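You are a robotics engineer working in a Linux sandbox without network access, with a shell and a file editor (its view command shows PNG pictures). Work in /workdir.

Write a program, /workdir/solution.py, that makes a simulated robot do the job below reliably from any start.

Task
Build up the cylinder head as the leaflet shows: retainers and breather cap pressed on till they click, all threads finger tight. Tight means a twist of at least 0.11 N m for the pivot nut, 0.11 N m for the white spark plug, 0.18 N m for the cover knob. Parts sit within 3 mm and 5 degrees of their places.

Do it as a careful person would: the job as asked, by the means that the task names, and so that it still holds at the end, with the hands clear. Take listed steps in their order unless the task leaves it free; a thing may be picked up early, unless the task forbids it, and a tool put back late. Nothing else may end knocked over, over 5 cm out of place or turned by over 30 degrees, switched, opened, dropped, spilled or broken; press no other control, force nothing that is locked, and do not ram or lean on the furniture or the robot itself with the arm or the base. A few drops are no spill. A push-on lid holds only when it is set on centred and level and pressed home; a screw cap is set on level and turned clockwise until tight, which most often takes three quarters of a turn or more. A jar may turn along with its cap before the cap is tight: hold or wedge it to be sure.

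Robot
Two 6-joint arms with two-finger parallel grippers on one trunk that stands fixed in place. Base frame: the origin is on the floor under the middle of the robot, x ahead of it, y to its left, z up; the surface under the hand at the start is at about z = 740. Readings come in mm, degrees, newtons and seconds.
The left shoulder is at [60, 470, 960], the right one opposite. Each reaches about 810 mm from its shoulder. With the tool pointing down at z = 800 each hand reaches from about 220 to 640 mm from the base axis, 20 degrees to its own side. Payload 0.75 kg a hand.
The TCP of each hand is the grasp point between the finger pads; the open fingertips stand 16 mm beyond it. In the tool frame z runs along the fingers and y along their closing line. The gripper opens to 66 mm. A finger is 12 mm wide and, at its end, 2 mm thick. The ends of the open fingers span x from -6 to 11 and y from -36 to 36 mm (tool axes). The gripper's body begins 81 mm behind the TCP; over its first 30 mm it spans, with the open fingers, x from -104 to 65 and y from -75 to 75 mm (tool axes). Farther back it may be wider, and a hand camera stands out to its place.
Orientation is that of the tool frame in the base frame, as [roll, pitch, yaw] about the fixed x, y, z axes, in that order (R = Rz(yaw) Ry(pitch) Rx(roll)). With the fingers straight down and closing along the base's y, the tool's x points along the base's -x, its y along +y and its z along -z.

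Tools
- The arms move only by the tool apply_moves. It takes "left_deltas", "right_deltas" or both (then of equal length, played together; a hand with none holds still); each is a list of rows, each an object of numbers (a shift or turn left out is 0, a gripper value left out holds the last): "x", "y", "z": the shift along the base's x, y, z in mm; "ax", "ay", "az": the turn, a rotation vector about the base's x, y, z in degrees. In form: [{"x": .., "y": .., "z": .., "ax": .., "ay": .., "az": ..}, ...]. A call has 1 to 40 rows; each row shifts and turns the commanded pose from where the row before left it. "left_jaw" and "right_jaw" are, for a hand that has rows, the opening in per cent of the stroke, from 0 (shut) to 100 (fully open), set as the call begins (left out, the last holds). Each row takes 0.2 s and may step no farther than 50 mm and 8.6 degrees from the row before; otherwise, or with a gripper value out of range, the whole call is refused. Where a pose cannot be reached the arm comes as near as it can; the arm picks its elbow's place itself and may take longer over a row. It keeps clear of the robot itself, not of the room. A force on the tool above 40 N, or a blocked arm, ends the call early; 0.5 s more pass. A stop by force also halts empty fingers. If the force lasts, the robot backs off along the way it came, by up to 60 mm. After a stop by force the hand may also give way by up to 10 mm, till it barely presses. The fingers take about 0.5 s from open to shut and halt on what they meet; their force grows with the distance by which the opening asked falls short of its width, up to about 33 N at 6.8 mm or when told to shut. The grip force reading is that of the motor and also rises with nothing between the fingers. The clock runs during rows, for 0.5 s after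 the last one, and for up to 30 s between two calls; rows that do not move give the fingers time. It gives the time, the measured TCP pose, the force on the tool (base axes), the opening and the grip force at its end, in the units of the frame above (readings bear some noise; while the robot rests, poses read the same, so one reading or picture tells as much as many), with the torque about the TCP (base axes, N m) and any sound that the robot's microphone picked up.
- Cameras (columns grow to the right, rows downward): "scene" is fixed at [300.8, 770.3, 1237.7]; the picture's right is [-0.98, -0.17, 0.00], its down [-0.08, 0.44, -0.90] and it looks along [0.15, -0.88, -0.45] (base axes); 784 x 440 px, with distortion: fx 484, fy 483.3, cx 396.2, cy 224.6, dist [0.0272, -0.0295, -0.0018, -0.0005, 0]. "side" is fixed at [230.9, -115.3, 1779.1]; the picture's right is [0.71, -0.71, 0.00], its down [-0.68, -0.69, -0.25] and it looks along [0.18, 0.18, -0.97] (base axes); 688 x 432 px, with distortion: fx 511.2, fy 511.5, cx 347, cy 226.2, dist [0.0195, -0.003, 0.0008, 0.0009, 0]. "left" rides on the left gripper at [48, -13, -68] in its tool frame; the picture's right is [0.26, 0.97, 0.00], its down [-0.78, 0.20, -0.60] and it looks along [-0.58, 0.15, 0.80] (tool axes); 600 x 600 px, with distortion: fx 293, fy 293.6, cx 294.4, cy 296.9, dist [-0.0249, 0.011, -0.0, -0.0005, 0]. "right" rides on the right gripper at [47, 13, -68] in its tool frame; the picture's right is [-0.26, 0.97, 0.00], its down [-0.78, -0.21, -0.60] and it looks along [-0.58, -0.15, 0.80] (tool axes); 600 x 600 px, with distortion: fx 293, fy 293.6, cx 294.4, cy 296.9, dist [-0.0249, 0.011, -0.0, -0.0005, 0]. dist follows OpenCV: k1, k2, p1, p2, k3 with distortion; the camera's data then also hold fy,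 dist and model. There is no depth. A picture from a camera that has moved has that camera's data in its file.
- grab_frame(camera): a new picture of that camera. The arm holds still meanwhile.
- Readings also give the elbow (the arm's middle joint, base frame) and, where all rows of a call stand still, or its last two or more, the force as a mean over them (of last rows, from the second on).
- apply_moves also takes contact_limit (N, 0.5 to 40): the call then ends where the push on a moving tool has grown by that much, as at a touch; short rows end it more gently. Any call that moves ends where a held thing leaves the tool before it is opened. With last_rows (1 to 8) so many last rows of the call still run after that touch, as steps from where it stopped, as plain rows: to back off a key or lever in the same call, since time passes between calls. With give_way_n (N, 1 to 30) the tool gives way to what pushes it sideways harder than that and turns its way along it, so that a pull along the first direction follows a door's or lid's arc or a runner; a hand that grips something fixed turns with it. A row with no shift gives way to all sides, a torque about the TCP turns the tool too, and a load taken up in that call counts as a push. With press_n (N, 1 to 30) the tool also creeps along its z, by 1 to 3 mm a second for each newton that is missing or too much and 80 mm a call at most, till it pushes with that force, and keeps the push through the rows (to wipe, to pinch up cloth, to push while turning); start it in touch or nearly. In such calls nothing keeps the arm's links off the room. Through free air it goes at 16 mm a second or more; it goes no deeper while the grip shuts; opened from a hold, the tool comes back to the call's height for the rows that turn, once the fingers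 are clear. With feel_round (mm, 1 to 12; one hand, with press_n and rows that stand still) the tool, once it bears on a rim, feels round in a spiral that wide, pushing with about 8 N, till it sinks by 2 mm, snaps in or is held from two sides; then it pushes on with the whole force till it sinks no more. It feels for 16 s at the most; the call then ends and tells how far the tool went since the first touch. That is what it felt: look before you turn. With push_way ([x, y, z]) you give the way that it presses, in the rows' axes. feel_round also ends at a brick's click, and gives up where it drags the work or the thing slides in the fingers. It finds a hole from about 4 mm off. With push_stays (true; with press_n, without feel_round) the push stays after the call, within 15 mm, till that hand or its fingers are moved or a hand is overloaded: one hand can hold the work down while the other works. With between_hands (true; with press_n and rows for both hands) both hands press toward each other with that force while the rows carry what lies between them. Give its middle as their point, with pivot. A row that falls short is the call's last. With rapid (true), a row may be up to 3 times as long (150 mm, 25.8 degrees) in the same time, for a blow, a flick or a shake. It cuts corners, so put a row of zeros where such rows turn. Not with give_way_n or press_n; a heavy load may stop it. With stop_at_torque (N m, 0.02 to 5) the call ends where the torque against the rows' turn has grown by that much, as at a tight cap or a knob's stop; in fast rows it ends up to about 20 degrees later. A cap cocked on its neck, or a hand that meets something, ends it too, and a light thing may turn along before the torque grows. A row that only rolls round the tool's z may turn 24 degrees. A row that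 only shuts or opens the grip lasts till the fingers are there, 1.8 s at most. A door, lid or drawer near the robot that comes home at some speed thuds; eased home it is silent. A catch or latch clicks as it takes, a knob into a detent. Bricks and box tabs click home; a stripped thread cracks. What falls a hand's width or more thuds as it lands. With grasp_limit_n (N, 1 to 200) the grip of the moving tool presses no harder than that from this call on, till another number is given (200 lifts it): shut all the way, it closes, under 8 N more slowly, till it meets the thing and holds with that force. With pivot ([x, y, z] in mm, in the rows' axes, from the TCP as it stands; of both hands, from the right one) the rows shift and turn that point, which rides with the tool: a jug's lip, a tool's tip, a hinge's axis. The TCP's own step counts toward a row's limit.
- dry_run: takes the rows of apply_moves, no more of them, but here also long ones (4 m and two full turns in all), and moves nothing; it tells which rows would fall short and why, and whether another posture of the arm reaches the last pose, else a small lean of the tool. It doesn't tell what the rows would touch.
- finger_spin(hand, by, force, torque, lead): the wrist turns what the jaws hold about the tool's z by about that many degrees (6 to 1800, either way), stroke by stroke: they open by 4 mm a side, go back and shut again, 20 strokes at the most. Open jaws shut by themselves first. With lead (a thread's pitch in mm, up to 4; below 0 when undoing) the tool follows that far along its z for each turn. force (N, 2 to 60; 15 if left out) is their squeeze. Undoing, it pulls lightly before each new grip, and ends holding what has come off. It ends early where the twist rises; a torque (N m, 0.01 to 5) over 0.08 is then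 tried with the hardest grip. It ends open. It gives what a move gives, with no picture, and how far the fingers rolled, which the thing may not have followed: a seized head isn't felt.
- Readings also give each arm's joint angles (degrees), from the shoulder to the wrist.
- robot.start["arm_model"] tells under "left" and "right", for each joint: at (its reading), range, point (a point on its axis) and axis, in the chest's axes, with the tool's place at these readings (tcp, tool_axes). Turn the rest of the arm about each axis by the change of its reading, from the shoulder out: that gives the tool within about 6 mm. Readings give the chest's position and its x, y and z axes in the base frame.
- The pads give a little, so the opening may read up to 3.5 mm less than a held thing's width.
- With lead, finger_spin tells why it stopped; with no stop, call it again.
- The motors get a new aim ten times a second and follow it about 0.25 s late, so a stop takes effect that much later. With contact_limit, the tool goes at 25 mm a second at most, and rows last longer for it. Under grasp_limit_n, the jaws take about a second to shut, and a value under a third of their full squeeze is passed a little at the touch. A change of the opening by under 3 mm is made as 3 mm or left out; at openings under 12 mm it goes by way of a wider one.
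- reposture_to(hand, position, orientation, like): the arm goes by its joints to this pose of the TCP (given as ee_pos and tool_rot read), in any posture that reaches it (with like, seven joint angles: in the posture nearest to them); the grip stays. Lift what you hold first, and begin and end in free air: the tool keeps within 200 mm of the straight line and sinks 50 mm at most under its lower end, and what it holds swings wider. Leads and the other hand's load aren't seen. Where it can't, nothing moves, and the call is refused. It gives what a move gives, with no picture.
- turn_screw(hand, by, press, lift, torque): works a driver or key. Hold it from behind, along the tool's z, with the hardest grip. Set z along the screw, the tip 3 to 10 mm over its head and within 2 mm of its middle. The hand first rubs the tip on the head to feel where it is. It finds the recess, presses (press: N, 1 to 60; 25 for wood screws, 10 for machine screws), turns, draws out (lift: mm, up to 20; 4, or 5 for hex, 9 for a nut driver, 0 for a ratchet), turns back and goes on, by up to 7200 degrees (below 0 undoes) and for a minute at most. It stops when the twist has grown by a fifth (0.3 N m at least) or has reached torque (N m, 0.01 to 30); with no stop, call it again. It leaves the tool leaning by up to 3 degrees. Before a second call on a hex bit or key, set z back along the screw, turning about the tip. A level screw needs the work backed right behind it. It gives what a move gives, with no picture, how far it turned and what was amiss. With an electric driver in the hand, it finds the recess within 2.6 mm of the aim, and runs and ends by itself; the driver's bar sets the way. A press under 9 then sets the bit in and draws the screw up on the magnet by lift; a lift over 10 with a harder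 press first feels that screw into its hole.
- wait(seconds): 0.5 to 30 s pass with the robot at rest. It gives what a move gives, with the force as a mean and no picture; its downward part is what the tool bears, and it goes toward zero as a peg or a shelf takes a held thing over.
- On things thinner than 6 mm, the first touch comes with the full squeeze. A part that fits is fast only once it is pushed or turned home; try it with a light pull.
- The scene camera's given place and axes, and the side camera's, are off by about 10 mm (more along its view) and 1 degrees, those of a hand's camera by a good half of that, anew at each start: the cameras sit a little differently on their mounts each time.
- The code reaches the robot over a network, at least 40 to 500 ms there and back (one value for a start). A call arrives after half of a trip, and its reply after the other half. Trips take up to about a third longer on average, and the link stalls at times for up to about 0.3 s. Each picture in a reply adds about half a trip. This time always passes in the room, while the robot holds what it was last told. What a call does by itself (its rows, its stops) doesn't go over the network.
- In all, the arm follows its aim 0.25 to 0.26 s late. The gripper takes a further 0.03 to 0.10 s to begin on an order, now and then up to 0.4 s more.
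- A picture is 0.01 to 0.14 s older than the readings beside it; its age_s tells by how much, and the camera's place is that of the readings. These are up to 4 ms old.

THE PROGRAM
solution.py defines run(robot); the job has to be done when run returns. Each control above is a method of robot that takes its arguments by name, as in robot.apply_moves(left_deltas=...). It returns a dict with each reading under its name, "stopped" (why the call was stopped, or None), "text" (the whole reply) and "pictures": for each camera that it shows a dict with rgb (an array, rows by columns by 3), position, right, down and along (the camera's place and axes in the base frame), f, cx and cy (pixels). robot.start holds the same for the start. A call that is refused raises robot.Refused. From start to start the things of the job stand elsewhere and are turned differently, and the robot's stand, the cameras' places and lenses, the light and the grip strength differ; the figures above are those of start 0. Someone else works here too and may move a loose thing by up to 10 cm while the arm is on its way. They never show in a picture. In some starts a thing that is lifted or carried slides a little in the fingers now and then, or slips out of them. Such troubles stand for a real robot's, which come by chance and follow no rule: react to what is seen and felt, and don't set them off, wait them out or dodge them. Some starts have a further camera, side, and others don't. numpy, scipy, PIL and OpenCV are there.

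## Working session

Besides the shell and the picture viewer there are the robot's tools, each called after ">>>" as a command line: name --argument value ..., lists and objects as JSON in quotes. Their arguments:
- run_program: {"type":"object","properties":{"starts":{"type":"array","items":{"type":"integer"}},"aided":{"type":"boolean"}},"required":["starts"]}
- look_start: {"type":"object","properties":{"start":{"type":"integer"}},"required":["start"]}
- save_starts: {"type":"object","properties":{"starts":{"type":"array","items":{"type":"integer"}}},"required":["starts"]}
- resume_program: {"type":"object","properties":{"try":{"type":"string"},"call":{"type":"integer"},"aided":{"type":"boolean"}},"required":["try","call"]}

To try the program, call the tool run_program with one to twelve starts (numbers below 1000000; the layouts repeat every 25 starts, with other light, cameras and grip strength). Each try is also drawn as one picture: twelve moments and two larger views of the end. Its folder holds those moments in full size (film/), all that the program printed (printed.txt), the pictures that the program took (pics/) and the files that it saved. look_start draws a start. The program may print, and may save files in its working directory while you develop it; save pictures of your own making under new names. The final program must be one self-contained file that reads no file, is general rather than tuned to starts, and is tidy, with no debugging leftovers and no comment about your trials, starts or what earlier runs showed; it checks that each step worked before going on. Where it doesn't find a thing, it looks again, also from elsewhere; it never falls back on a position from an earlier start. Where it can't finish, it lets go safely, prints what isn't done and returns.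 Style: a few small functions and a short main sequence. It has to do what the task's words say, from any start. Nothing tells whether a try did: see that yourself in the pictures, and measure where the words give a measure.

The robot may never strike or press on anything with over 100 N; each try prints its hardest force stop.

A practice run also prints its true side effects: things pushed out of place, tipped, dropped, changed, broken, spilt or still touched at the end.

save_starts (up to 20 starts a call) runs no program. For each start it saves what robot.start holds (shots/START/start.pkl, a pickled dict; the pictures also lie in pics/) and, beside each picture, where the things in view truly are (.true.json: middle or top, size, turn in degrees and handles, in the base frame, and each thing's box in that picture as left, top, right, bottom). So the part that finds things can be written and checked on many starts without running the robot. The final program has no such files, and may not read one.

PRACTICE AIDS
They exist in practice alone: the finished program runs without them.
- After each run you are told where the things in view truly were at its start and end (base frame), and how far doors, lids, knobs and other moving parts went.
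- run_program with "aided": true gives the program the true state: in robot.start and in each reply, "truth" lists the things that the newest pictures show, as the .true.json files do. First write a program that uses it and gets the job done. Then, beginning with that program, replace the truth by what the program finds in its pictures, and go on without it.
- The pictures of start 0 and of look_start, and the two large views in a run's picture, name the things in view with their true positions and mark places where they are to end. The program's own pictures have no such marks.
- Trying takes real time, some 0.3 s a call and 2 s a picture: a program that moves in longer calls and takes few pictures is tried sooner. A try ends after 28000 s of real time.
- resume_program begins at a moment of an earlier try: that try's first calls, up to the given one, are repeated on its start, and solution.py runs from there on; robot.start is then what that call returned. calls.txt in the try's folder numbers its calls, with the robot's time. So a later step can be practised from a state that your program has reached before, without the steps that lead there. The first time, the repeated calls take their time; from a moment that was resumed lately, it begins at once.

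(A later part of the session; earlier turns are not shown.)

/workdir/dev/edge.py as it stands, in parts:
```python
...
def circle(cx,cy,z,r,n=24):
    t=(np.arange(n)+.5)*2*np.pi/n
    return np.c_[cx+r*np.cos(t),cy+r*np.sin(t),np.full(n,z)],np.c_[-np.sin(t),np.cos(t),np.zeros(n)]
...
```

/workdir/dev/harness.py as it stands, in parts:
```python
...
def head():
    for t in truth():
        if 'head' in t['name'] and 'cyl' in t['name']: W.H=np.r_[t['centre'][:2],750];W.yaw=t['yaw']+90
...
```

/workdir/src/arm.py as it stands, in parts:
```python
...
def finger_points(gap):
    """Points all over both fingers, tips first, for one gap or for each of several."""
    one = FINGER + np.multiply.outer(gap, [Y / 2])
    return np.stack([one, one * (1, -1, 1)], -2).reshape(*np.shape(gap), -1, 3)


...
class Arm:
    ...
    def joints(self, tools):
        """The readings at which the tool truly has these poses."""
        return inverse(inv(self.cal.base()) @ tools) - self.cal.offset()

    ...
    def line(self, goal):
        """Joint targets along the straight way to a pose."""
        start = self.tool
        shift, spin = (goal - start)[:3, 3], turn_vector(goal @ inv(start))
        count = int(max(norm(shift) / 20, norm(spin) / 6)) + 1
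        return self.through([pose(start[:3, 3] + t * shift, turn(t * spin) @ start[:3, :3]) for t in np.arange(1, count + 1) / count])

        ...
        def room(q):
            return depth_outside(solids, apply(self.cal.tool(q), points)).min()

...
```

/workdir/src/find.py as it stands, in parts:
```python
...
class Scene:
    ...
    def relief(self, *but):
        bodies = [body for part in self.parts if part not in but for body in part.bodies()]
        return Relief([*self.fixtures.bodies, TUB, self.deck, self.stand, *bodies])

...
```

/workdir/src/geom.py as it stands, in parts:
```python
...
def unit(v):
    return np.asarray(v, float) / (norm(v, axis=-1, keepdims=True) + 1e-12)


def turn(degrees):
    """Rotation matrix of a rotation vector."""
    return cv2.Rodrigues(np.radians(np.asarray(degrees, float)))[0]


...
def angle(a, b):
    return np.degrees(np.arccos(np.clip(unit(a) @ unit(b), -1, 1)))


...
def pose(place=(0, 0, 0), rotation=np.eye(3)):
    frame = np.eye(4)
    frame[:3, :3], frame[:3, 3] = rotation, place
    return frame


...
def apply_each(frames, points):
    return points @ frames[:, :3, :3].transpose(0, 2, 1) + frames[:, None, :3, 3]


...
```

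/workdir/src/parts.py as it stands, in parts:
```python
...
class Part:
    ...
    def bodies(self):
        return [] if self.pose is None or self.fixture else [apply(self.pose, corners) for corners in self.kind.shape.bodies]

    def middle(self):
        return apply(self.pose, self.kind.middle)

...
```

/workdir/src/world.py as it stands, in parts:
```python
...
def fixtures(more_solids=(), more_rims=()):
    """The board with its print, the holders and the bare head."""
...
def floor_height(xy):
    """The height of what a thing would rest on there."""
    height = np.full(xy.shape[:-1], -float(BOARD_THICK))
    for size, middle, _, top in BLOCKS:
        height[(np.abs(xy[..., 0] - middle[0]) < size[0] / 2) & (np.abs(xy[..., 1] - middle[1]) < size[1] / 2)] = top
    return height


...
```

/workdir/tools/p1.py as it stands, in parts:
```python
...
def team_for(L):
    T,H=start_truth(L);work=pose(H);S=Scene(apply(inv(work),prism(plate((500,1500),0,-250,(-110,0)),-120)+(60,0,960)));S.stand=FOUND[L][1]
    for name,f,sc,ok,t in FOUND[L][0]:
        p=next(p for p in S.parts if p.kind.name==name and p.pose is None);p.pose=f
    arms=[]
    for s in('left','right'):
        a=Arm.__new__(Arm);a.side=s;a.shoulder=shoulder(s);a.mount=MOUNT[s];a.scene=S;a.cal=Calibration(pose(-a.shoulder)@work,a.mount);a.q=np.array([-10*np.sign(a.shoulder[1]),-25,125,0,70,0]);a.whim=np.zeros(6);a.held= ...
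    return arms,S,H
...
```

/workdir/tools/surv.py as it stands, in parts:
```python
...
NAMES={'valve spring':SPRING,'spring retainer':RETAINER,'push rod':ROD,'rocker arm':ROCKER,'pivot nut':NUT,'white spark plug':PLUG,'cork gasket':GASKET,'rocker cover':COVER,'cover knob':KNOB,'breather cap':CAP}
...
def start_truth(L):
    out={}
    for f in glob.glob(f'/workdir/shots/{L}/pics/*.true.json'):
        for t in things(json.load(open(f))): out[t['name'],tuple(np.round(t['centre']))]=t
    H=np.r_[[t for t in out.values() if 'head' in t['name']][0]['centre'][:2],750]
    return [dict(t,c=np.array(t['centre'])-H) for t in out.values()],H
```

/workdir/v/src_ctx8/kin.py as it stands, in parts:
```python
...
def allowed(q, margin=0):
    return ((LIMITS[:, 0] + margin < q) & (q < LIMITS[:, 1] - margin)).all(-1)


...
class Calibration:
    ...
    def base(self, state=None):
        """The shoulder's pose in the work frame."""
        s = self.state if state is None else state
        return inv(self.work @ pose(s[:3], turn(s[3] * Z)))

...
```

View /workdir/v/a.png

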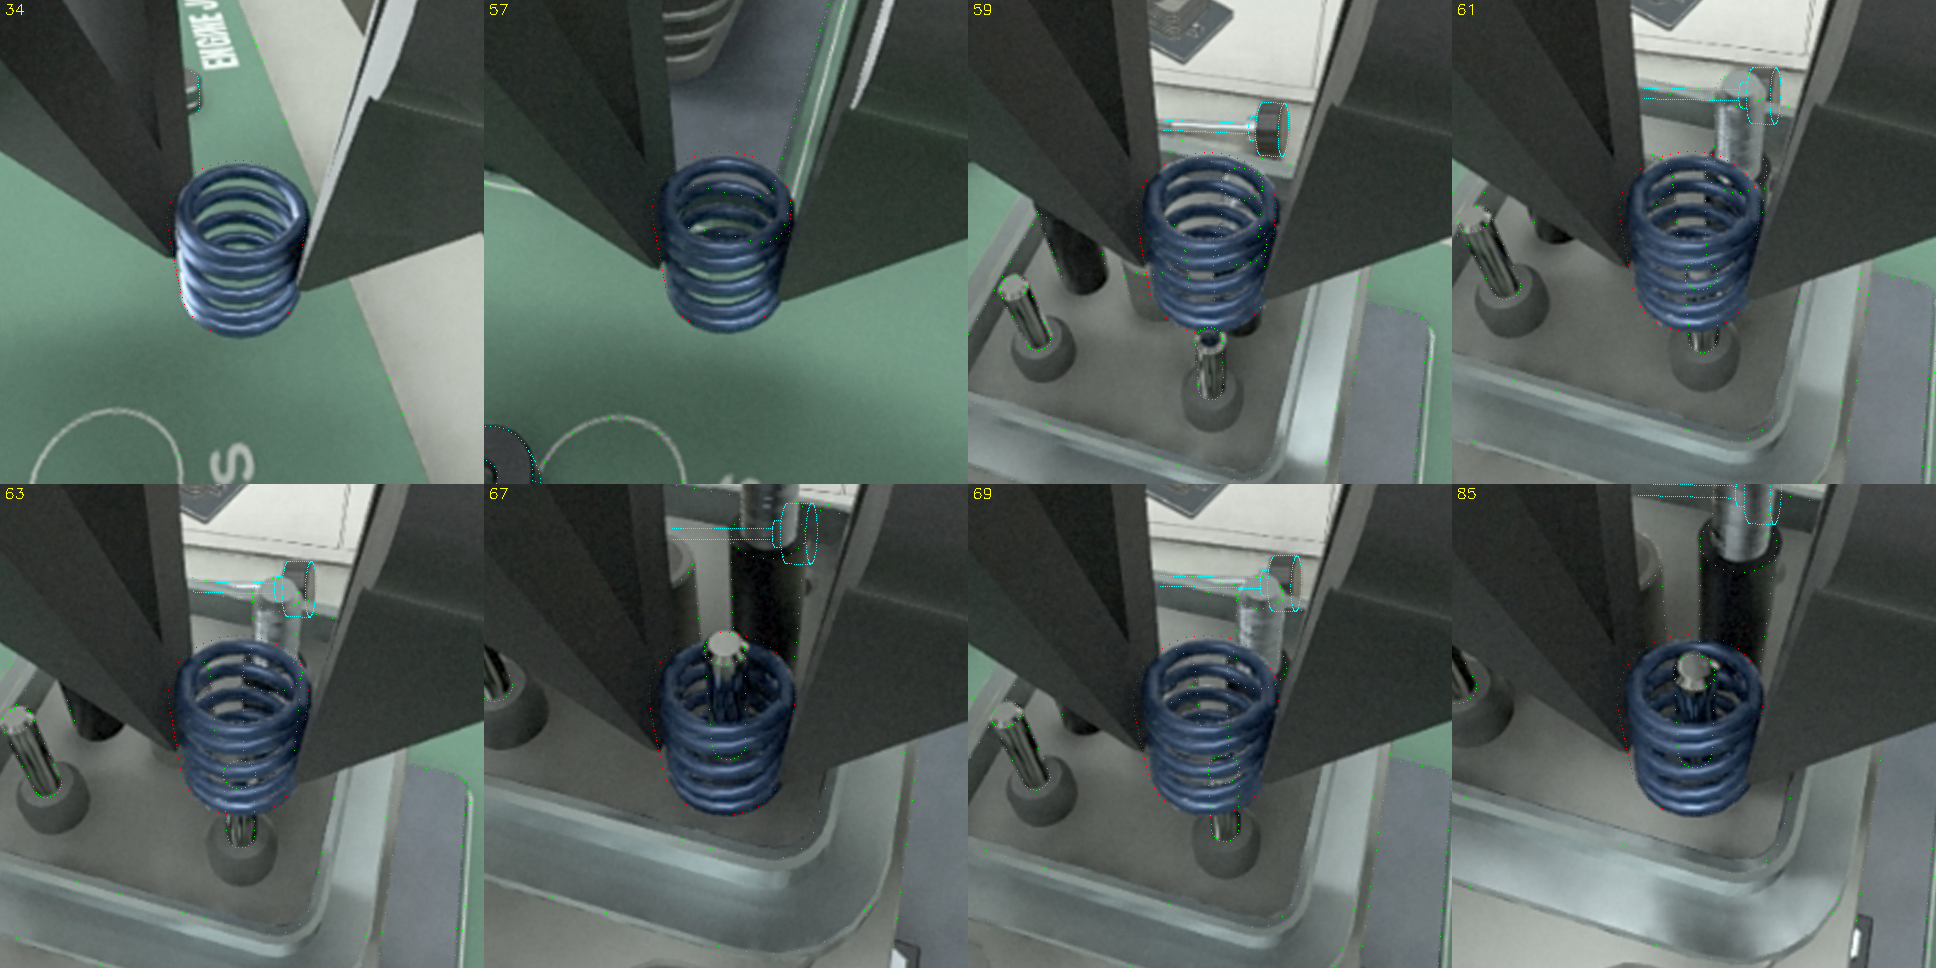

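```bash
cd /workdir; cat tools/p1.py tools/pall.sh tools/surv.py tools/ed.py; ls tools v/*.pkl
```

```text
"""offline planning over layouts with found poses"""
import sys; sys.path[:0]=['/workdir/tools']
from surv import *
from job import *
KINDS={k.name:k for k in NAMES.values()}
FOUND={**pickle.load(open('/workdir/v/foundA.pkl','rb')),**pickle.load(open('/workdir/v/foundB.pkl','rb'))}
def team_for(L):
    T,H=start_truth(L);work=pose(H);S=Scene(apply(inv(work),prism(plate((500,1500),0,-250,(-110,0)),-120)+(60,0,960)));S.stand=FOUND[L][1]
    for name,f,sc,ok,t in FOUND[L][0]:
        p=next(p for p in S.parts if p.kind.name==name and p.pose is None);p.pose=f
    arms=[]
    for s in('left','right'):
        a=Arm.__new__(Arm);a.side=s;a.shoulder=shoulder(s);a.mount=MOUNT[s];a.scene=S;a.cal=Calibration(pose(-a.shoulder)@work,a.mount);a.q=np.array([-10*np.sign(a.shoulder[1]),-25,125,0,70,0]);a.whim=np.zeros(6);a.held=None;arms.append(a)
    return arms,S,H
def lean_of(g): return round(np.degrees(np.arctan2(-g.tool[2,0],-g.tool[2,2])))
if __name__=='__main__':
  for L in map(int,sys.argv[1:]):
    arms,S,H=team_for(L);o=[];t0=time.time()
    for part in S.parts:
        k=part.kind;w=k.name.split()[-1][:3]+':'
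        try:
            for n in range(4):
                plan=choose(arms,S,part);c,j=giving(plan.arm,S.relief(part),plan.ends,plan.grasp.hold,plan.grasp.width);end=plan.ends.poses[j]
                w+=f"{plan.arm.side[0]}{plan.cost:.0f}/{lean_of(plan.grasp)}"+(f"~{norm(turn_vector(inv(plan.grasp.tool)@plan.grasp.hold)):.0f}" if np.abs(plan.grasp.tool-plan.grasp.hold).max()>.01 else '')+('' if plan.ends.final else f"({end[0,3]:.0f},{end[1,3]:.0f},{angle(end[:3,2],Z):.0f})>")
                if plan.ends.final:
                    if k is GASKET: w+=f"d{end[2,3]-98:.0f}"
                    break
                rest=min(k.rests,key=lambda r:norm(r[2]-end[2,:3]) if k.turns<3 else min(abs(r[2,2]-e[2,2]) for e in k.alike(end)));best=None
                up=end[2,:3];want=rest[2] if k.turns<3 else (np.sign(up[2])*Z if abs(rest[2,2])>.9 else unit(up*(1,1,0)))
                fix=turn(unit(np.cross(want,up))*angle(want,up));part.pose=resting(k,apply(end,k.middle)[None,:2],(end[:3,:3]@fix)[None])[0][0];part.perched=False
            part.pose=lifted(part.goal,k.loose);part.perched=True
            if k.thread: a,T=stroke(arms,S,part);w+=f" s{a.side[0]}{15*(len(T)-1)}/{angle(T[0][:3,2],-Z):.0f}"
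            if k.click:
                tools=np.vstack([leaning(spun(lifted(part.pose,k.click[0])),lean,FINGER_EDGE) for lean in range(9,50,8)]);a,t=approach(arms,S.relief(part),tools,k.click[1]);w+=f" p{angle(t[:3,2],-Z):.0f}" if a else ' NOPRESS'
        except Setback as e: w+=' !!'+str(e)
        part.pose=part.goal;part.perched=True;o.append(w)
    print(L,H[:2],' '.join(o),f'{time.time()-t0:.0f}s',flush=True)
export OMP_NUM_THREADS=1 OPENBLAS_NUM_THREADS=1; cd /workdir; (python3 tools/p1.py 0 1 2 3 4 5 6 7 8 9 10 11 > v/pa.txt 2>&1 &  python3 tools/p1.py 13 15 16 17 18 19 20 21 22 23 24 > v/pb.txt 2>&1; wait); cat v/pa.txt v/pb.txt | sed 's/no hand can take the //g'
import sys; sys.path[:0]=['/workdir/tools','/workdir/dev']
from replay import *
from find import *
NAMES={'valve spring':SPRING,'spring retainer':RETAINER,'push rod':ROD,'rocker arm':ROCKER,'pivot nut':NUT,'white spark plug':PLUG,'cork gasket':GASKET,'rocker cover':COVER,'cover knob':KNOB,'breather cap':CAP}
RUNS={int(d.split('start')[1])%25:d for d in sorted(glob.glob('/workdir/runs/02[01]_*'))}
def things(t): return t['things'] if isinstance(t,dict) else t
def survey(L):
    d=RUNS[L];S=pickle.load(open(d+'/survey.pkl','rb'))
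    fs=[f for f in sorted(glob.glob(d+'/pics/*.png'),key=lambda f:int(f.split('/')[-1].split('_')[0])) if '/000_' not in f][-len(S):]
    P=[];T={}
    for f,e in zip(fs,S):
        p=load(f);p.pose=e['pose'];p.blind=e['blind'];p.fingers=moved(p.blind,p.pose);p.share=e['share'];p.f=f;p.side=e['side'];P.append(p)
        for t in things(e['truth']):
            c=np.array(t['centre'])-e['H']
            T[t['name'],tuple(np.round(c/3))]=dict(t,c=c)
    out=[]
    for t in T.values():
        if not any(o['name']==t['name'] and norm(o['c']-t['c'])<6 for o in out): out.append(t)
    return P,out
if __name__=='__main__':
    for L in sorted(RUNS):
        P,T=survey(L);print(L,len(P),[round(p.share,2) for p in P],len([t for t in T if t['name'] in NAMES]))
def start_truth(L):
    out={}
    for f in glob.glob(f'/workdir/shots/{L}/pics/*.true.json'):
        for t in things(json.load(open(f))): out[t['name'],tuple(np.round(t['centre']))]=t
    H=np.r_[[t for t in out.values() if 'head' in t['name']][0]['centre'][:2],750]
    return [dict(t,c=np.array(t['centre'])-H) for t in out.values()],H
def sub(f,a,b,n=1):
    f=f if '/' in f else f'/workdir/src/{f}.py'
    s=open(f).read();assert s.count(a)>=1,(f,a);open(f,'w').write(s.replace(a,b) if n==0 else s.replace(a,b,n))
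def redef(f,name,text):
    """replace a top-level def or a method by name"""
    import re
    f=f if '/' in f else f'/workdir/src/{f}.py'
    L=open(f).read().split('\n');i=next(k for k,l in enumerate(L) if re.match(rf'\s*(def|class) {name}\b',l));ind=len(L[i])-len(L[i].lstrip())
    j=next((k for k in range(i+1,len(L)) if L[k].strip() and len(L[k])-len(L[k].lstrip())<=ind),len(L))
    while not L[j-1].strip(): j-=1
    if not text:
        while j<len(L) and not L[j].strip(): j+=1
    open(f,'w').write('\n'.join(L[:i]+(text.strip('\n').split('\n') if text else [])+L[j:]))
v/Ts.pkl
v/calib.pkl
v/fing.pkl
v/fixedcams.pkl
v/foundA.pkl
v/foundB.pkl
v/handeye.pkl
v/head.pkl
v/head2.pkl
v/mount.pkl
v/tracked.pkl

tools:
armfit.py
armfit2.py
board.py
cq.py
dq.py
ed.py
f1.py
f2.py
f3.py
f4.py
f5.py
f6.py
f7.py
fall.sh
fing.py
fing0.py
fing2.py
fingfit.py
g1.py
g2.py
headfit.py
headfit2.py
hyst.py
hyst2.py
hyst3.py
hyst4.py
ikfit.py
ikfit2.py
lay.py
leaf.py
lv.py
matfit.py
mont.py
over.py
p1.py
p2.py
p3.py
p4.py
pall.sh
plot.py
rect.py
replay.py
servo.py
sfm.py
steps.py
surv.py
t1.py
tint.py
track.py
trackall.py
tri.py
```

```bash
cd /workdir; cat > tools/maps.py <<'E'
"""maps.py L:n ... top view of layouts with the part marked"""
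import sys; sys.path[:0]=['/workdir/tools']
from p1 import *
COL={BLUE:(200,80,0),YELLOW:(0,200,230),CORK:(60,130,190),RED:(0,0,200),BLACK:(0,0,0),WHITE:(255,255,255),STEEL:(130,130,130)}
def tile(arms,S,part,H,label,sc=1.0,half=130,c=None):
    c=part.middle()[:2] if c is None else c;n=int(2*half*sc);im=np.full((n,n,3),215,np.uint8)
    px=lambda p:np.int32(np.c_[n/2-(p[:,1]-c[1])*sc,n/2-(p[:,0]-c[0])*sc])
    def poly(p,col): cv2.fillConvexPoly(im,cv2.convexHull(px(p)),col,cv2.LINE_AA)
    for k,b in enumerate(S.fixtures.bodies): poly(b,(150,190,140) if k==0 else (int(200-b[:,2].max()),)*3)
    poly(TUB,(200,150,150));poly(S.stand,(235,235,255))
    for q in S.parts:
        if q.pose is not None:
            for b,t in zip(q.bodies(),q.kind.tints): poly(b,COL[t])
    for a in arms:
        s=a.cal.base()[:3,3];d=unit((s-np.r_[c,0])[:2]);cv2.line(im,tuple(px((c+d*half*.7)[None])[0]),tuple(px((c+d*half*.95)[None])[0]),(255,0,255),2);cv2.putText(im,f'{norm(s[:2]-c):.0f}',tuple(px((c+d*half*.7)[None])[0]),0,.45,(255,0,255))
    cv2.circle(im,(n//2,n//2),int((part.kind.size/2+6)*sc),(0,0,255));cv2.putText(im,f'{label} {part.middle().round()}',(3,14),0,.45,(0,0,255));cv2.rectangle(im,(0,0),(n-1,n-1),(0,0,0))
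    return im
if __name__=='__main__':
    ims=[]
    for a in sys.argv[1:]:
        L,n=map(int,a.split(':'));arms,S,H=team_for(L)
        for p in S.parts[:n]: p.pose=p.goal
        ims.append(tile(arms,S,S.parts[n],H,a+' '+S.parts[n].kind.name.split()[-1],1.25))
    cols=6;ims+=[ims[0]*0]*(-len(ims)%cols);cv2.imwrite('/workdir/v/a.png',np.vstack([np.hstack(ims[k:k+cols]) for k in range(0,len(ims),cols)]))
E
python tools/maps.py 0:3 4:3 8:3 21:3 6:3 16:3 1:7 19:7 22:7 4:10 20:10 10:13 15:13 18:13 2:14 3:14 15:14 19:14 24:1 15:7 18:7 23:7; cat v/pa.txt v/pb.txt | sed 's/no hand can take the //g' | cut -c1-420
```

```text
0 [505.   0.] spr:l9/18 spr:r10/18 ret:l10/18 p25 ret: !!spring retainer rod:l16/36 rod:l19/45 arm:l35/0(-98,216,0)>l17/27 arm:l42/0(-140,113,0)>r22/36~14 nut:l11/27 sl60/24 nut:l14/36 sr60/24 plu:r43/108(-19,-251,95)>r20/-54 sr120/24 gas:r36/27d11 cov:r30/-45~14 kno:r17/-54 sr60/36 cap:r50/90(-50,-319,90)>r37/-45 p41 33s
1 [ 455. -150.] spr:r7/9 spr:r7/9 ret:l22/45 p9 ret:r8/9 p9 rod:r11/27 rod:r15/36 arm:r13/27 arm: !!rocker arm nut:l19/45 sr240/0 nut:l26/0(-110,145,0)>r6/0 sr240/0 plu:r27/-72 sr240/0 gas:r27/-9d16 cov:r7/0 kno:r14/27 sr240/0 cap:r26/72 p9 9s
2 [ 455. -200.] spr:r7/9 spr:r7/0 ret:r8/-9 p9 ret:r6/0 p9 rod:r9/18 rod:r11/27 arm:r22/18 arm:r12/0 nut:r14/36 sr240/0 nut:l24/0(-110,205,0)>r6/0 sr240/0 plu:r19/-54 sr240/0 gas:r27/-9d16 cov:r6/0 kno:r24/-81 sr240/0 cap: !!breather cap 9s
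3 [405. 100.] spr:l7/0 spr:l8/0 ret:l8/0 p9 ret:l8/9 p9 rod:l6/0 rod:l6/0 arm:l8/0 arm:l11/27 nut:l6/0 sl240/0 nut:l6/0 sl240/0 plu:r70/54~20 sl240/0 gas:l30/18d16 cov:r24/0(-140,-65,0)>l7/0 kno:r37/108(-0,-353,82)>r17/45 sl240/0 cap: !!breather cap 14s
4 [ 505. -150.] spr:r7/9 spr:r10/27 ret:r7/9 p9 ret: !!spring retainer rod:r14/36 rod:r24/-54 arm:l43/19~17(-142,105,0)>r8/9 arm:r34/-9(-150,83,0)>r8/0 nut:l25/54 sr120/6 nut:r23/45 sr240/0 plu: !!spark plug gas:r27/-9d16 cov:r10/-9 kno:r41/117(-20,-343,82)>r18/-54 sr120/6 cap:r57/-63(-20,-287,90)>r28/-36 p17 16s
5 [ 455. -150.] spr:r7/0 spr:r7/9 ret:r6/0 p9 ret:r8/18 p9 rod:r11/27 rod:r15/36 arm:l45/9~10(-92,175,0)>r8/9 arm:r15/0 nut:l20/45 sr240/0 nut:r24/45 sr240/0 plu:r26/81 sr240/0 gas:r27/-9d16 cov:r6/0 kno:r53/-108(49,-262,82)>r18/-54 sr240/0 cap:r85/-54~20(24,-275,90)>r25/72 p9 11s
6 [ 455. -150.] spr:r7/9 spr:r7/0 ret:r7/0 p9 ret: !!spring retainer rod:r11/27 rod:r15/36 arm:r8/0 arm:r22/18~10 nut:l19/45 sr240/0 nut:l24/0(-110,155,0)>r6/0 sr240/0 plu:r18/-54 sr240/0 gas:r27/-9d16 cov:r8/0 kno:r28/90 sr240/0 cap:r27/-63 p9 9s
7 [ 455. -100.] spr:l15/27 spr:r7/0 ret:r11/9 p9 ret:r15/36 p9 rod:r14/36 rod:r25/54 arm:l31/9(-152,105,0)>r8/9 arm:l27/0(-152,95,0)>r8/0 nut:l15/36 sr240/0 nut:l19/45 sr240/0 plu:r33/90 sr240/0 gas:r27/-9d16 cov:r8/9 kno:r18/-54 sr240/0 cap:r29/-72 p17 12s
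8 [455. -50.] spr:r9/18 spr:l13/27 ret:r7/9 p17 ret: !!spring retainer rod:l16/36 rod:l19/45 arm:l18/36 arm:l46/54(-152,104,0)>r8/9 nut:l12/27 sr120/18 nut:l14/36 sr120/6 plu:r19/-54 sr240/0 gas:r30/18d16 cov:r10/18 kno:r27/90 sr120/18 cap:r45/90 p25 9s
9 [455. -50.] spr:l15/18 spr:r7/9 ret:r8/9 p17 ret:l14/27 p9 rod:l16/36 rod:l19/45 arm:l17/36 arm:l29/9(-150,103,0)>r8/9 nut:l12/27 sr120/18 nut:l14/36 sr120/6 plu:r28/-45 sr240/0 gas:r30/18d16 cov:r10/18 kno:r17/-45 sr120/18 cap:r30/-81 p25 7s
10 [455. -50.] spr:r11/27 spr:l17/27 ret:r8/9 p17 ret:l14/27 p9 rod:l16/36 rod:l19/45 arm:r14/18 arm:l28/9(-152,45,0)>r8/9 nut:l12/27 sr120/18 nut:l14/36 sr120/6 plu:r21/-63 sr240/0 gas:r30/18d16 cov:r12/-18 kno: !!cover knob cap:r37/-36 p25 10s
11 [ 405. -200.] spr:r7/0 spr:r8/0 ret:r7/0 p9 ret:r8/0 p9 rod:r7/9 rod:r9/18 arm:r16/0~10 arm:r8/0 nut:r8/18 sr240/0 nut:r24/-45 sr240/0 plu:r26/-72 sr240/0 gas:r28/-9d16 cov:r9/0 kno:r22/-72 sr240/0 cap:r22/-45 p9 7s
13 [455.  50.] spr:l7/9 spr:l8/9 ret:l7/0 p9 ret:l11/9 p17 rod:l9/18 rod:l11/18 arm:l8/9 arm:l11/18 nut:l8/9 sl120/6 nut:l9/18 sl120/18 plu:r41/108(-131,-289,95)>r22/-54 sl240/0 gas:l36/18~10d16 cov:r28/-54~14 kno:l59/-117~10(10,237,82)>l17/45 sl120/18 cap:r36/54 p25 25s
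15 [455. -50.] spr:r8/9 spr:r7/9 ret:l11/18 p17 ret:l14/27 p9 rod:l16/36 rod:l19/45 arm:l26/27 arm:l276/153~20(-32,300,136)>l46/-126(-152,50,46)>r46/-117(-4,-252,46)>r45/-117(-4,-252,46)> nut:l11/27 sr120/18 nut:l15/36 sr120/6 plu:r19/-54 sr240/0 gas:r30/18d16 cov:r9/18 kno: !!cover knob cap: !!breather cap 16s
16 [455. -50.] spr:r8/9 spr:r7/9 ret:l11/18 p17 ret: !!spring retainer rod:l16/36 rod:l19/45 arm:l18/36 arm:l61/45~28(-150,47,0)>r12/-9 nut:l11/27 sr120/18 nut:l14/36 sr120/6 plu:r31/-54 sr240/0 gas:r30/18d16 cov:r10/18 kno:r29/-81 sr120/18 cap:r58/27(16,-285,90)>r28/-36 p25 12s
17 [405. 100.] spr:l7/0 spr:l37/90(75,344,90)>l19/45 ret:l6/0 p9 ret:l8/0 p9 rod:l6/0 rod:l6/0 arm:l8/0 arm:l11/9 nut:l6/0 sl240/0 nut:l6/0 sl240/0 plu:r54/117(21,-291,95)>r23/-63 sl240/0 gas:l30/18d16 cov:r25/0(-140,-65,0)>l7/0 kno:r21/-63 sl240/0 cap:r51/-63~10 p9 17s
18 [455.   0.] spr:l8/9 spr:l10/18 ret:l9/9 p17 ret:l63/-72(3,297,90)>l18/45 p17 rod:l11/27 rod:l15/36 arm:l11/18 arm:l60/27(-142,100,46)>l50/-9(-135,103,46)>r52/18(-15,-257,46)>r49/0(-17,-259,46)> nut:l8/18 sl120/24 nut:l11/27 sr120/24 plu:r26/81 sr180/6 gas:r30/18d16 cov:r16/36 kno: !!cover knob cap:r70/126(-16,-265,90)>r28/-36 p33 16s
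19 [ 455. -250.] spr:r7/0 spr:r7/0 ret:r7/9 p9 ret:r6/0 p9 rod:r7/9 rod:r9/18 arm:r11/0 arm: !!rocker arm nut:r10/27 sr240/0 nut:r8/18 sr240/0 plu:r35/99 sr240/0 gas:r27/-9d16 cov:r9/9 kno:r28/81 sr240/0 cap: !!breather cap 10s
20 [ 455. -200.] spr:r7/9 spr:r6/9 ret:r6/0 p9 ret:r7/0 p9 rod:r9/18 rod:r11/27 arm:r17/-9~10 arm:r9/0 nut:l26/18(-110,195,0)>r6/0 sr240/0 nut:r10/27 sr240/0 plu: !!spark plug gas:r27/-9d16 cov:r6/9 kno:r15/-54 sr240/0 cap:r29/-81 p9 10s
21 [ 405. -100.] spr:r8/9 spr:l26/0(-90,135,0)>r7/0 ret:l14/27 p9 ret: !!spring retainer rod:r11/27 rod:r18/45 arm:r13/0 arm:r17/18 nut:l12/27 sr240/0 nut:l14/36 sr240/0 plu:r19/-54 sr240/0 gas:r28/-9d16 cov:r7/0 kno:r22/36 sr240/0 cap:r38/-72 p9 11s
22 [ 455. -150.] spr:r7/9 spr:r7/9 ret:r11/27 p9 ret:l32/54 p9 rod:r11/27 rod:r15/36 arm:r12/18 arm: !!rocker arm nut:l19/45 sr240/0 nut:r15/36 sr240/0 plu:r48/72~10 sr240/0 gas:r27/-9d16 cov:r8/0 kno:r22/-45 sr240/0 cap:r29/-81 p9 10s
23 [455.  50.] spr:l7/9 spr:l8/9 ret:l7/0 p9 ret:l8/9 p17 rod:l9/18 rod:l11/18 arm:l9/9 arm:l49/-117(13,279,46)>l47/-117(13,279,46)>l47/-117(13,279,46)>l47/-117(13,279,46)> nut:l8/9 sl120/6 nut:l9/18 sl120/18 plu:r41/108(10,-364,95)>r21/-54 sl240/0 gas:l36/18~10d16 cov:r23/-54 kno:r22/63 sl120/18 cap:l34/-45 p25 19s
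24 [ 455. -150.] spr:r7/0 spr: !!valve spring ret:r7/9 p9 ret:r9/18 p9 rod:r11/27 rod:r15/36 arm:l32/27(-150,83,0)>r8/0 arm:l27/9(-140,103,0)>r7/0 nut:l20/45 sr240/0 nut:l25/18(-110,145,0)>r6/0 sr240/0 plu:r25/81 sr240/0 gas:r27/-9d16 cov:r9/9 kno:r27/-72 sr240/0 cap:r27/72 p9 10s
```

View /workdir/v/a.png

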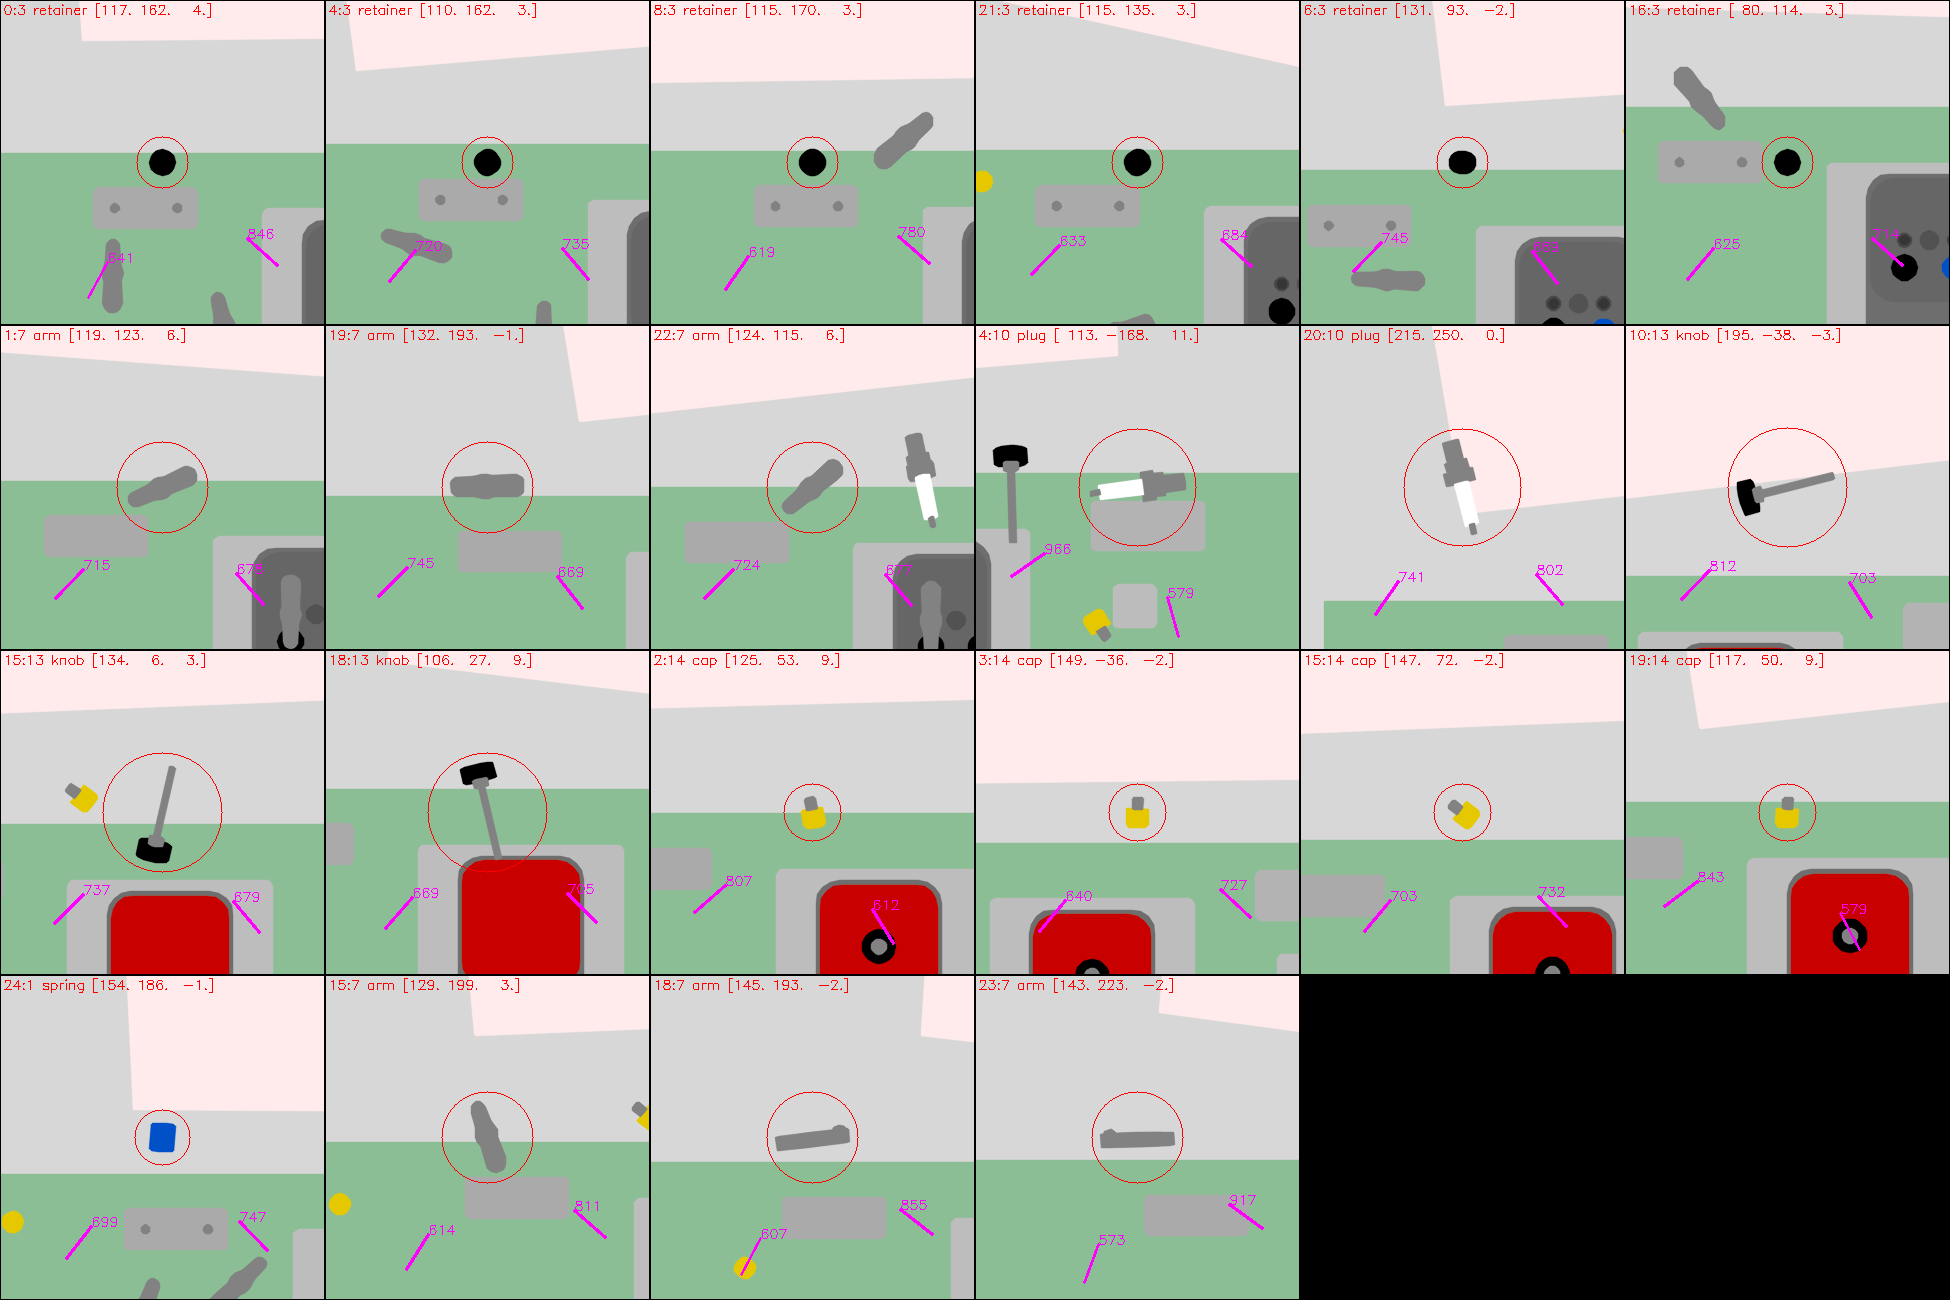

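```bash
cd /workdir; cat > tools/reach.py <<'E'
"""reach.py L:n ...: which hand poses touch the part at all"""
import sys; sys.path[:0]=['/workdir/tools']
from p1 import *
ORI=np.array([turn(h*Z)@turn(l*Y)@DOWN@turn(r*Z) for l in range(0,66,4) for h in (range(0,360,10) if l else [0]) for r in range(0,360,10)])
def feas(arm,rel,point,gap):
    T=np.tile(np.eye(4),(len(ORI),1,1));T[:,:3,:3]=ORI;T[:,:3,3]=point-ORI@np.array([3.5,0,13])
    tips=apply_each(T,finger_points(gap)[:8]);T[:,2,3]+=np.maximum((floor_height(tips)+.5-tips[...,2]).max(1),0)
    ok=norm(T[:,:3,3]-HAND*T[:,:3,2]-arm.cal.base()[:3,3],axis=1)<606;T=T[ok]
    if not len(T): return T
    T=T[allowed(arm.joints(T),2)]
    if not len(T): return T
    T=T[np.concatenate([rel.room(apply_each(t,BODY))>=3 for t in np.array_split(T,len(T)//500+1)])]
    return T[rel.room(apply_each(T,finger_points(gap)))>=0] if len(T) else T
for a in sys.argv[1:]:
    L,n=map(int,a.split(':'));arms,S,H=team_for(L);part=S.parts[n];k=part.kind;ax=part.pose[:3,:3]@k.long;o=[]
    for mode in('start','norods','late'):
        if mode=='late':
            for p in S.parts[:n]: p.pose=p.goal
        rel=S.relief(part,*(S.parts[4:6] if mode=='norods' else []))
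        for arm in arms:
            for s in ([0] if k.size<45 else [-.33,0,.33]):
                pt=part.middle()+s*k.size*ax;T=feas(arm,rel,pt,k.breadth+8 if k is not RETAINER else 27)
                if len(T):
                    y=T[:,:3,1];el=np.degrees(np.arcsin(np.abs(y[:,2])));sk=np.degrees(np.arcsin(np.abs(y@ax)))
                    o.append(f"   {mode} {arm.side} s{s:+.1f} n={len(T)} tilt {angle(T[:,:3,2],-Z).min():.0f}-{angle(T[:,:3,2],-Z).max():.0f} minroll {el.min():.0f} minskew(roll<15) {sk[el<15].min() if (el<15).any() else -1:.0f} maxskew {sk[el<15].max() if (el<15).any() else -1:.0f}")
    print(a,k.name,part.middle(),f'tilt {angle(part.pose[:3,2],Z):.0f}');print('\n'.join(o))
E
export OMP_NUM_THREADS=1; (python tools/reach.py 0:3 4:3 8:3 21:3 6:3 16:3 1:7 19:7 22:7 24:1 > v/ra.txt & python tools/reach.py 4:10 20:10 10:13 15:13 18:13 2:14 3:14 15:14 19:14 > v/rb.txt; wait); cat v/ra.txt v/rb.txt
```

```text
0:3 spring retainer [116.84 161.84   4.19] tilt 1
   start left s+0.0 n=22 tilt 36-56 minroll 32 minskew(roll<15) -1 maxskew -1
   norods left s+0.0 n=78 tilt 16-56 minroll 0 minskew(roll<15) 0 maxskew 13
   late left s+0.0 n=22 tilt 36-56 minroll 32 minskew(roll<15) -1 maxskew -1
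4:3 spring retainer [110.28 162.2    2.89] tilt 0
   start left s+0.0 n=15 tilt 48-56 minroll 0 minskew(roll<15) 0 maxskew 15
   norods left s+0.0 n=15 tilt 48-56 minroll 0 minskew(roll<15) 0 maxskew 15
   late left s+0.0 n=15 tilt 48-56 minroll 0 minskew(roll<15) 0 maxskew 15
8:3 spring retainer [115.36 170.49   2.67] tilt 3
   start left s+0.0 n=97 tilt 12-60 minroll 10 minskew(roll<15) 13 maxskew 13
   norods left s+0.0 n=217 tilt 8-64 minroll 0 minskew(roll<15) 0 maxskew 16
   late left s+0.0 n=97 tilt 12-60 minroll 10 minskew(roll<15) 13 maxskew 13
21:3 spring retainer [115.2  135.4    2.61] tilt 178
   start left s+0.0 n=76 tilt 16-56 minroll 0 minskew(roll<15) 1 maxskew 16
   start right s+0.0 n=2 tilt 40-48 minroll 37 minskew(roll<15) -1 maxskew -1
   norods left s+0.0 n=364 tilt 12-60 minroll 0 minskew(roll<15) 1 maxskew 16
   norods right s+0.0 n=4 tilt 32-48 minroll 20 minskew(roll<15) -1 maxskew -1
   late left s+0.0 n=83 tilt 16-56 minroll 0 minskew(roll<15) 1 maxskew 16
   late right s+0.0 n=2 tilt 40-48 minroll 37 minskew(roll<15) -1 maxskew -1
6:3 spring retainer [130.9   92.91  -1.93] tilt 51

16:3 spring retainer [ 80.15 113.53   3.16] tilt 180
   start left s+0.0 n=227 tilt 12-56 minroll 3 minskew(roll<15) 3 maxskew 14
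   norods left s+0.0 n=428 tilt 12-56 minroll 0 minskew(roll<15) 0 maxskew 14
   late left s+0.0 n=230 tilt 12-56 minroll 3 minskew(roll<15) 3 maxskew 14
1:7 rocker arm [119.26 122.56   5.8 ] tilt 4
   start right s+0.0 n=4 tilt 28-40 minroll 14 minskew(roll<15) 73 maxskew 73
   norods right s+0.0 n=4 tilt 28-40 minroll 14 minskew(roll<15) 73 maxskew 73
   norods right s+0.3 n=1 tilt 40-40 minroll 37 minskew(roll<15) -1 maxskew -1
   late right s+0.0 n=2 tilt 28-32 minroll 14 minskew(roll<15) 73 maxskew 73
19:7 rocker arm [131.53 193.28  -0.83] tilt 140
   start right s+0.0 n=5 tilt 28-44 minroll 14 minskew(roll<15) 4 maxskew 4
   start right s+0.3 n=96 tilt 20-56 minroll 0 minskew(roll<15) 3 maxskew 48
   norods right s-0.3 n=38 tilt 32-48 minroll 0 minskew(roll<15) 53 maxskew 75
   norods right s+0.0 n=84 tilt 24-48 minroll 0 minskew(roll<15) 4 maxskew 86
   norods right s+0.3 n=254 tilt 20-56 minroll 0 minskew(roll<15) 3 maxskew 88
   late right s-0.3 n=38 tilt 32-48 minroll 0 minskew(roll<15) 53 maxskew 75
   late right s+0.0 n=81 tilt 24-44 minroll 0 minskew(roll<15) 4 maxskew 86
   late right s+0.3 n=251 tilt 20-56 minroll 0 minskew(roll<15) 3 maxskew 88
22:7 rocker arm [124.27 114.81   5.81] tilt 4
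   start right s-0.3 n=6 tilt 32-40 minroll 31 minskew(roll<15) -1 maxskew -1
   norods right s-0.3 n=10 tilt 28-44 minroll 28 minskew(roll<15) -1 maxskew -1
   norods right s+0.0 n=1 tilt 32-32 minroll 0 minskew(roll<15) 70 maxskew 70
   late right s-0.3 n=5 tilt 28-44 minroll 28 minskew(roll<15) -1 maxskew -1
   late right s+0.0 n=1 tilt 32-32 minroll 0 minskew(roll<15) 70 maxskew 70
24:1 valve spring [153.72 186.38  -0.89] tilt 94
   start left s+0.0 n=43 tilt 40-56 minroll 0 minskew(roll<15) 33 maxskew 60
   norods left s+0.0 n=139 tilt 40-56 minroll 0 minskew(roll<15) 3 maxskew 60
   late left s+0.0 n=43 tilt 40-56 minroll 0 minskew(roll<15) 33 maxskew 60
4:10 spark plug [ 113.36 -167.88   10.8 ] tilt 89
   start right s-0.3 n=3574 tilt 0-64 minroll 0 minskew(roll<15) 0 maxskew 87
   start right s+0.0 n=5001 tilt 0-64 minroll 0 minskew(roll<15) 0 maxskew 87
   start right s+0.3 n=5127 tilt 0-64 minroll 0 minskew(roll<15) 0 maxskew 87
   norods right s-0.3 n=3574 tilt 0-64 minroll 0 minskew(roll<15) 0 maxskew 87
   norods right s+0.0 n=5001 tilt 0-64 minroll 0 minskew(roll<15) 0 maxskew 87
   norods right s+0.3 n=5127 tilt 0-64 minroll 0 minskew(roll<15) 0 maxskew 87
   late right s-0.3 n=3569 tilt 0-64 minroll 0 minskew(roll<15) 0 maxskew 87
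   late right s+0.0 n=4936 tilt 0-64 minroll 0 minskew(roll<15) 0 maxskew 87
   late right s+0.3 n=5032 tilt 0-64 minroll 0 minskew(roll<15) 0 maxskew 87
20:10 spark plug [215.25 250.22   0.31] tilt 88

10:13 cover knob [195.5  -37.68  -2.87] tilt 83
   start right s-0.3 n=142 tilt 36-56 minroll 0 minskew(roll<15) 66 maxskew 82
   start right s+0.0 n=118 tilt 40-60 minroll 0 minskew(roll<15) 79 maxskew 85
   start right s+0.3 n=31 tilt 44-60 minroll 15 minskew(roll<15) 76 maxskew 76
   norods right s-0.3 n=142 tilt 36-56 minroll 0 minskew(roll<15) 66 maxskew 82
   norods right s+0.0 n=118 tilt 40-60 minroll 0 minskew(roll<15) 79 maxskew 85
   norods right s+0.3 n=31 tilt 44-60 minroll 15 minskew(roll<15) 76 maxskew 76
   late right s-0.3 n=140 tilt 36-56 minroll 0 minskew(roll<15) 66 maxskew 82
   late right s+0.0 n=108 tilt 40-60 minroll 0 minskew(roll<15) 79 maxskew 85
   late right s+0.3 n=29 tilt 44-60 minroll 15 minskew(roll<15) 76 maxskew 76
15:13 cover knob [133.94   6.07   3.16] tilt 75
   start right s-0.3 n=7 tilt 44-52 minroll 27 minskew(roll<15) -1 maxskew -1
   norods right s-0.3 n=7 tilt 44-52 minroll 27 minskew(roll<15) -1 maxskew -1
   late right s-0.3 n=5 tilt 44-52 minroll 27 minskew(roll<15) -1 maxskew -1
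18:13 cover knob [105.79  26.75   8.74] tilt 96
   start left s+0.0 n=15 tilt 36-48 minroll 22 minskew(roll<15) -1 maxskew -1
   start left s+0.3 n=15 tilt 36-44 minroll 7 minskew(roll<15) 68 maxskew 77
   norods left s+0.0 n=57 tilt 36-56 minroll 19 minskew(roll<15) -1 maxskew -1
   norods left s+0.3 n=67 tilt 32-56 minroll 0 minskew(roll<15) 68 maxskew 81
   late left s+0.0 n=29 tilt 36-56 minroll 19 minskew(roll<15) -1 maxskew -1
   late left s+0.3 n=35 tilt 36-56 minroll 0 minskew(roll<15) 68 maxskew 81
2:14 breather cap [125.25  53.1    8.73] tilt 88
   start right s+0.0 n=29 tilt 8-40 minroll 1 minskew(roll<15) 11 maxskew 50
   norods right s+0.0 n=29 tilt 8-40 minroll 1 minskew(roll<15) 11 maxskew 50
3:14 breather cap [148.93 -36.21  -2.28] tilt 89
   start left s+0.0 n=29 tilt 24-52 minroll 12 minskew(roll<15) 49 maxskew 49
   norods left s+0.0 n=29 tilt 24-52 minroll 12 minskew(roll<15) 49 maxskew 49
   late left s+0.0 n=10 tilt 24-52 minroll 12 minskew(roll<15) 49 maxskew 49
15:14 breather cap [147.06  71.94  -1.8 ] tilt 91
   norods left s+0.0 n=4 tilt 40-48 minroll 14 minskew(roll<15) 76 maxskew 76
   late left s+0.0 n=5 tilt 40-48 minroll 14 minskew(roll<15) 76 maxskew 76
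19:14 breather cap [116.74  50.03   8.6 ] tilt 90
   start right s+0.0 n=519 tilt 0-56 minroll 0 minskew(roll<15) 3 maxskew 86
   norods right s+0.0 n=548 tilt 0-56 minroll 0 minskew(roll<15) 2 maxskew 86
   late right s+0.0 n=75 tilt 0-56 minroll 0 minskew(roll<15) 2 maxskew 82
```

```bash
cd /workdir; cp -r src v/src_ctx9
python - <<'E'
import sys; sys.path[:0]=['/workdir/tools']
from p1 import *
for L in range(25):
    T,H=start_truth(L);o=[]
    seen=[]
    for t in T:
        if t['name'] in NAMES and not any(norm(t['c']-c)<3 for c in seen):
            seen.append(t['c']);k=NAMES[t['name']]
            usual={SPRING:0,RETAINER:0,ROD:0,ROCKER:0,NUT:0,GASKET:0,COVER:0,PLUG:90,KNOB:90,CAP:90}[k]
            if t['c'][0]>75 and k is not ROD or abs(t['tilt']-usual)>15: o.append(f"{k.name.split()[-1][:4]}({t['c'][0]:.0f},{t['c'][1]:.0f},{t['c'][2]:.0f})t{t['tilt']}")
    print(L,H[:2].round(),' '.join(o))
E
grep -n "F \[" runs/009_start3/printed.txt | head -60 | cut -c1-200 | tail -30
```

```text
0 [505.   0.] reta(117,161,4)t0 plug(131,-130,11)t90 cap(120,-234,9)t90
1 [ 455. -150.] arm(119,122,7)t0 nut(-95,370,0)t43 knob(126,-77,5)t71
2 [ 455. -200.] plug(142,-158,0)t90 knob(135,-74,5)t71 cap(125,53,9)t89
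3 [405. 100.] arm(128,194,6)t23 plug(136,-104,1)t90 knob(131,-247,3)t90 cap(148,-36,-1)t90
4 [ 505. -150.] reta(110,162,4)t0 plug(113,-167,11)t90 knob(107,-67,12)t105
5 [ 455. -150.] plug(153,-161,0)t90 knob(115,-5,3)t90
6 [ 455. -150.] reta(130,93,0)t50 plug(139,-122,3)t83 knob(122,-212,3)t90 cap(157,-44,-1)t90
7 [ 455. -100.] cove(94,-333,32)t9 plug(79,-115,11)t90 knob(173,-43,-1)t81 cap(148,-140,-1)t90
8 [455. -50.] arm(134,97,4)t21 reta(115,170,4)t0 knob(114,-225,3)t90 cap(148,-84,-1)t90
9 [455. -50.] spri(109,125,11)t0 nut(81,261,7)t0 knob(148,-158,-1)t80 cap(107,-100,9)t90
10 [455. -50.] spri(119,144,11)t0 plug(241,-269,0)t90 knob(180,22,-1)t81
11 [ 405. -200.] plug(145,-7,0)t99 knob(145,-151,-1)t80
12 [ 455. -150.] cove(120,-300,33)t0 plug(124,-180,11)t90 knob(177,23,-1)t81 cap(121,-142,9)t90
13 [455.  50.] reta(117,142,4)t0 nut(-36,391,-3)t180 plug(152,-174,0)t90 knob(165,33,-1)t80
14 [ 455. -150.] cove(93,-323,33)t0 reta(98,109,4)t0 plug(155,-71,0)t90 knob(114,-156,9)t81
15 [455. -50.] arm(130,198,6)t19 knob(131,7,5)t71 cap(147,71,-1)t90
16 [455. -50.] arm(132,183,5)t20 cove(120,-284,33)t0 reta(80,113,4)t0 knob(134,-87,5)t71
17 [405. 100.] spri(149,156,-1)t90 arm(130,211,5)t21 reta(105,91,4)t0 nut(93,276,7)t0 plug(118,-150,11)t90 cap(143,-113,-1)t90
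18 [455.   0.] arm(144,192,-1)t90 reta(129,108,0)t60 knob(109,24,10)t100 cap(117,-183,9)t90
19 [ 455. -250.] arm(134,192,1)t43 plug(142,-48,0)t90 cap(116,50,9)t90
20 [ 455. -200.] nut(82,270,7)t0 plug(156,-142,1)t101 knob(177,-96,-1)t80
21 [ 405. -100.] spri(107,211,11)t0 nut(100,259,7)t0 reta(115,135,4)t0 knob(84,-242,9)t80 cap(106,-112,9)t90
22 [ 455. -150.] arm(123,115,7)t0 cove(122,-302,33)t0 reta(124,209,4)t0 plug(129,26,6)t76 cap(147,-132,-1)t90
23 [455.  50.] arm(142,222,-1)t90 plug(155,-225,0)t91 cap(119,27,9)t90
24 [ 455. -150.] spri(154,185,-1)t90 nut(86,305,7)t0 nut(-150,385,-2)t90 knob(166,-131,-1)t80 cap(120,-178,9)t90
```

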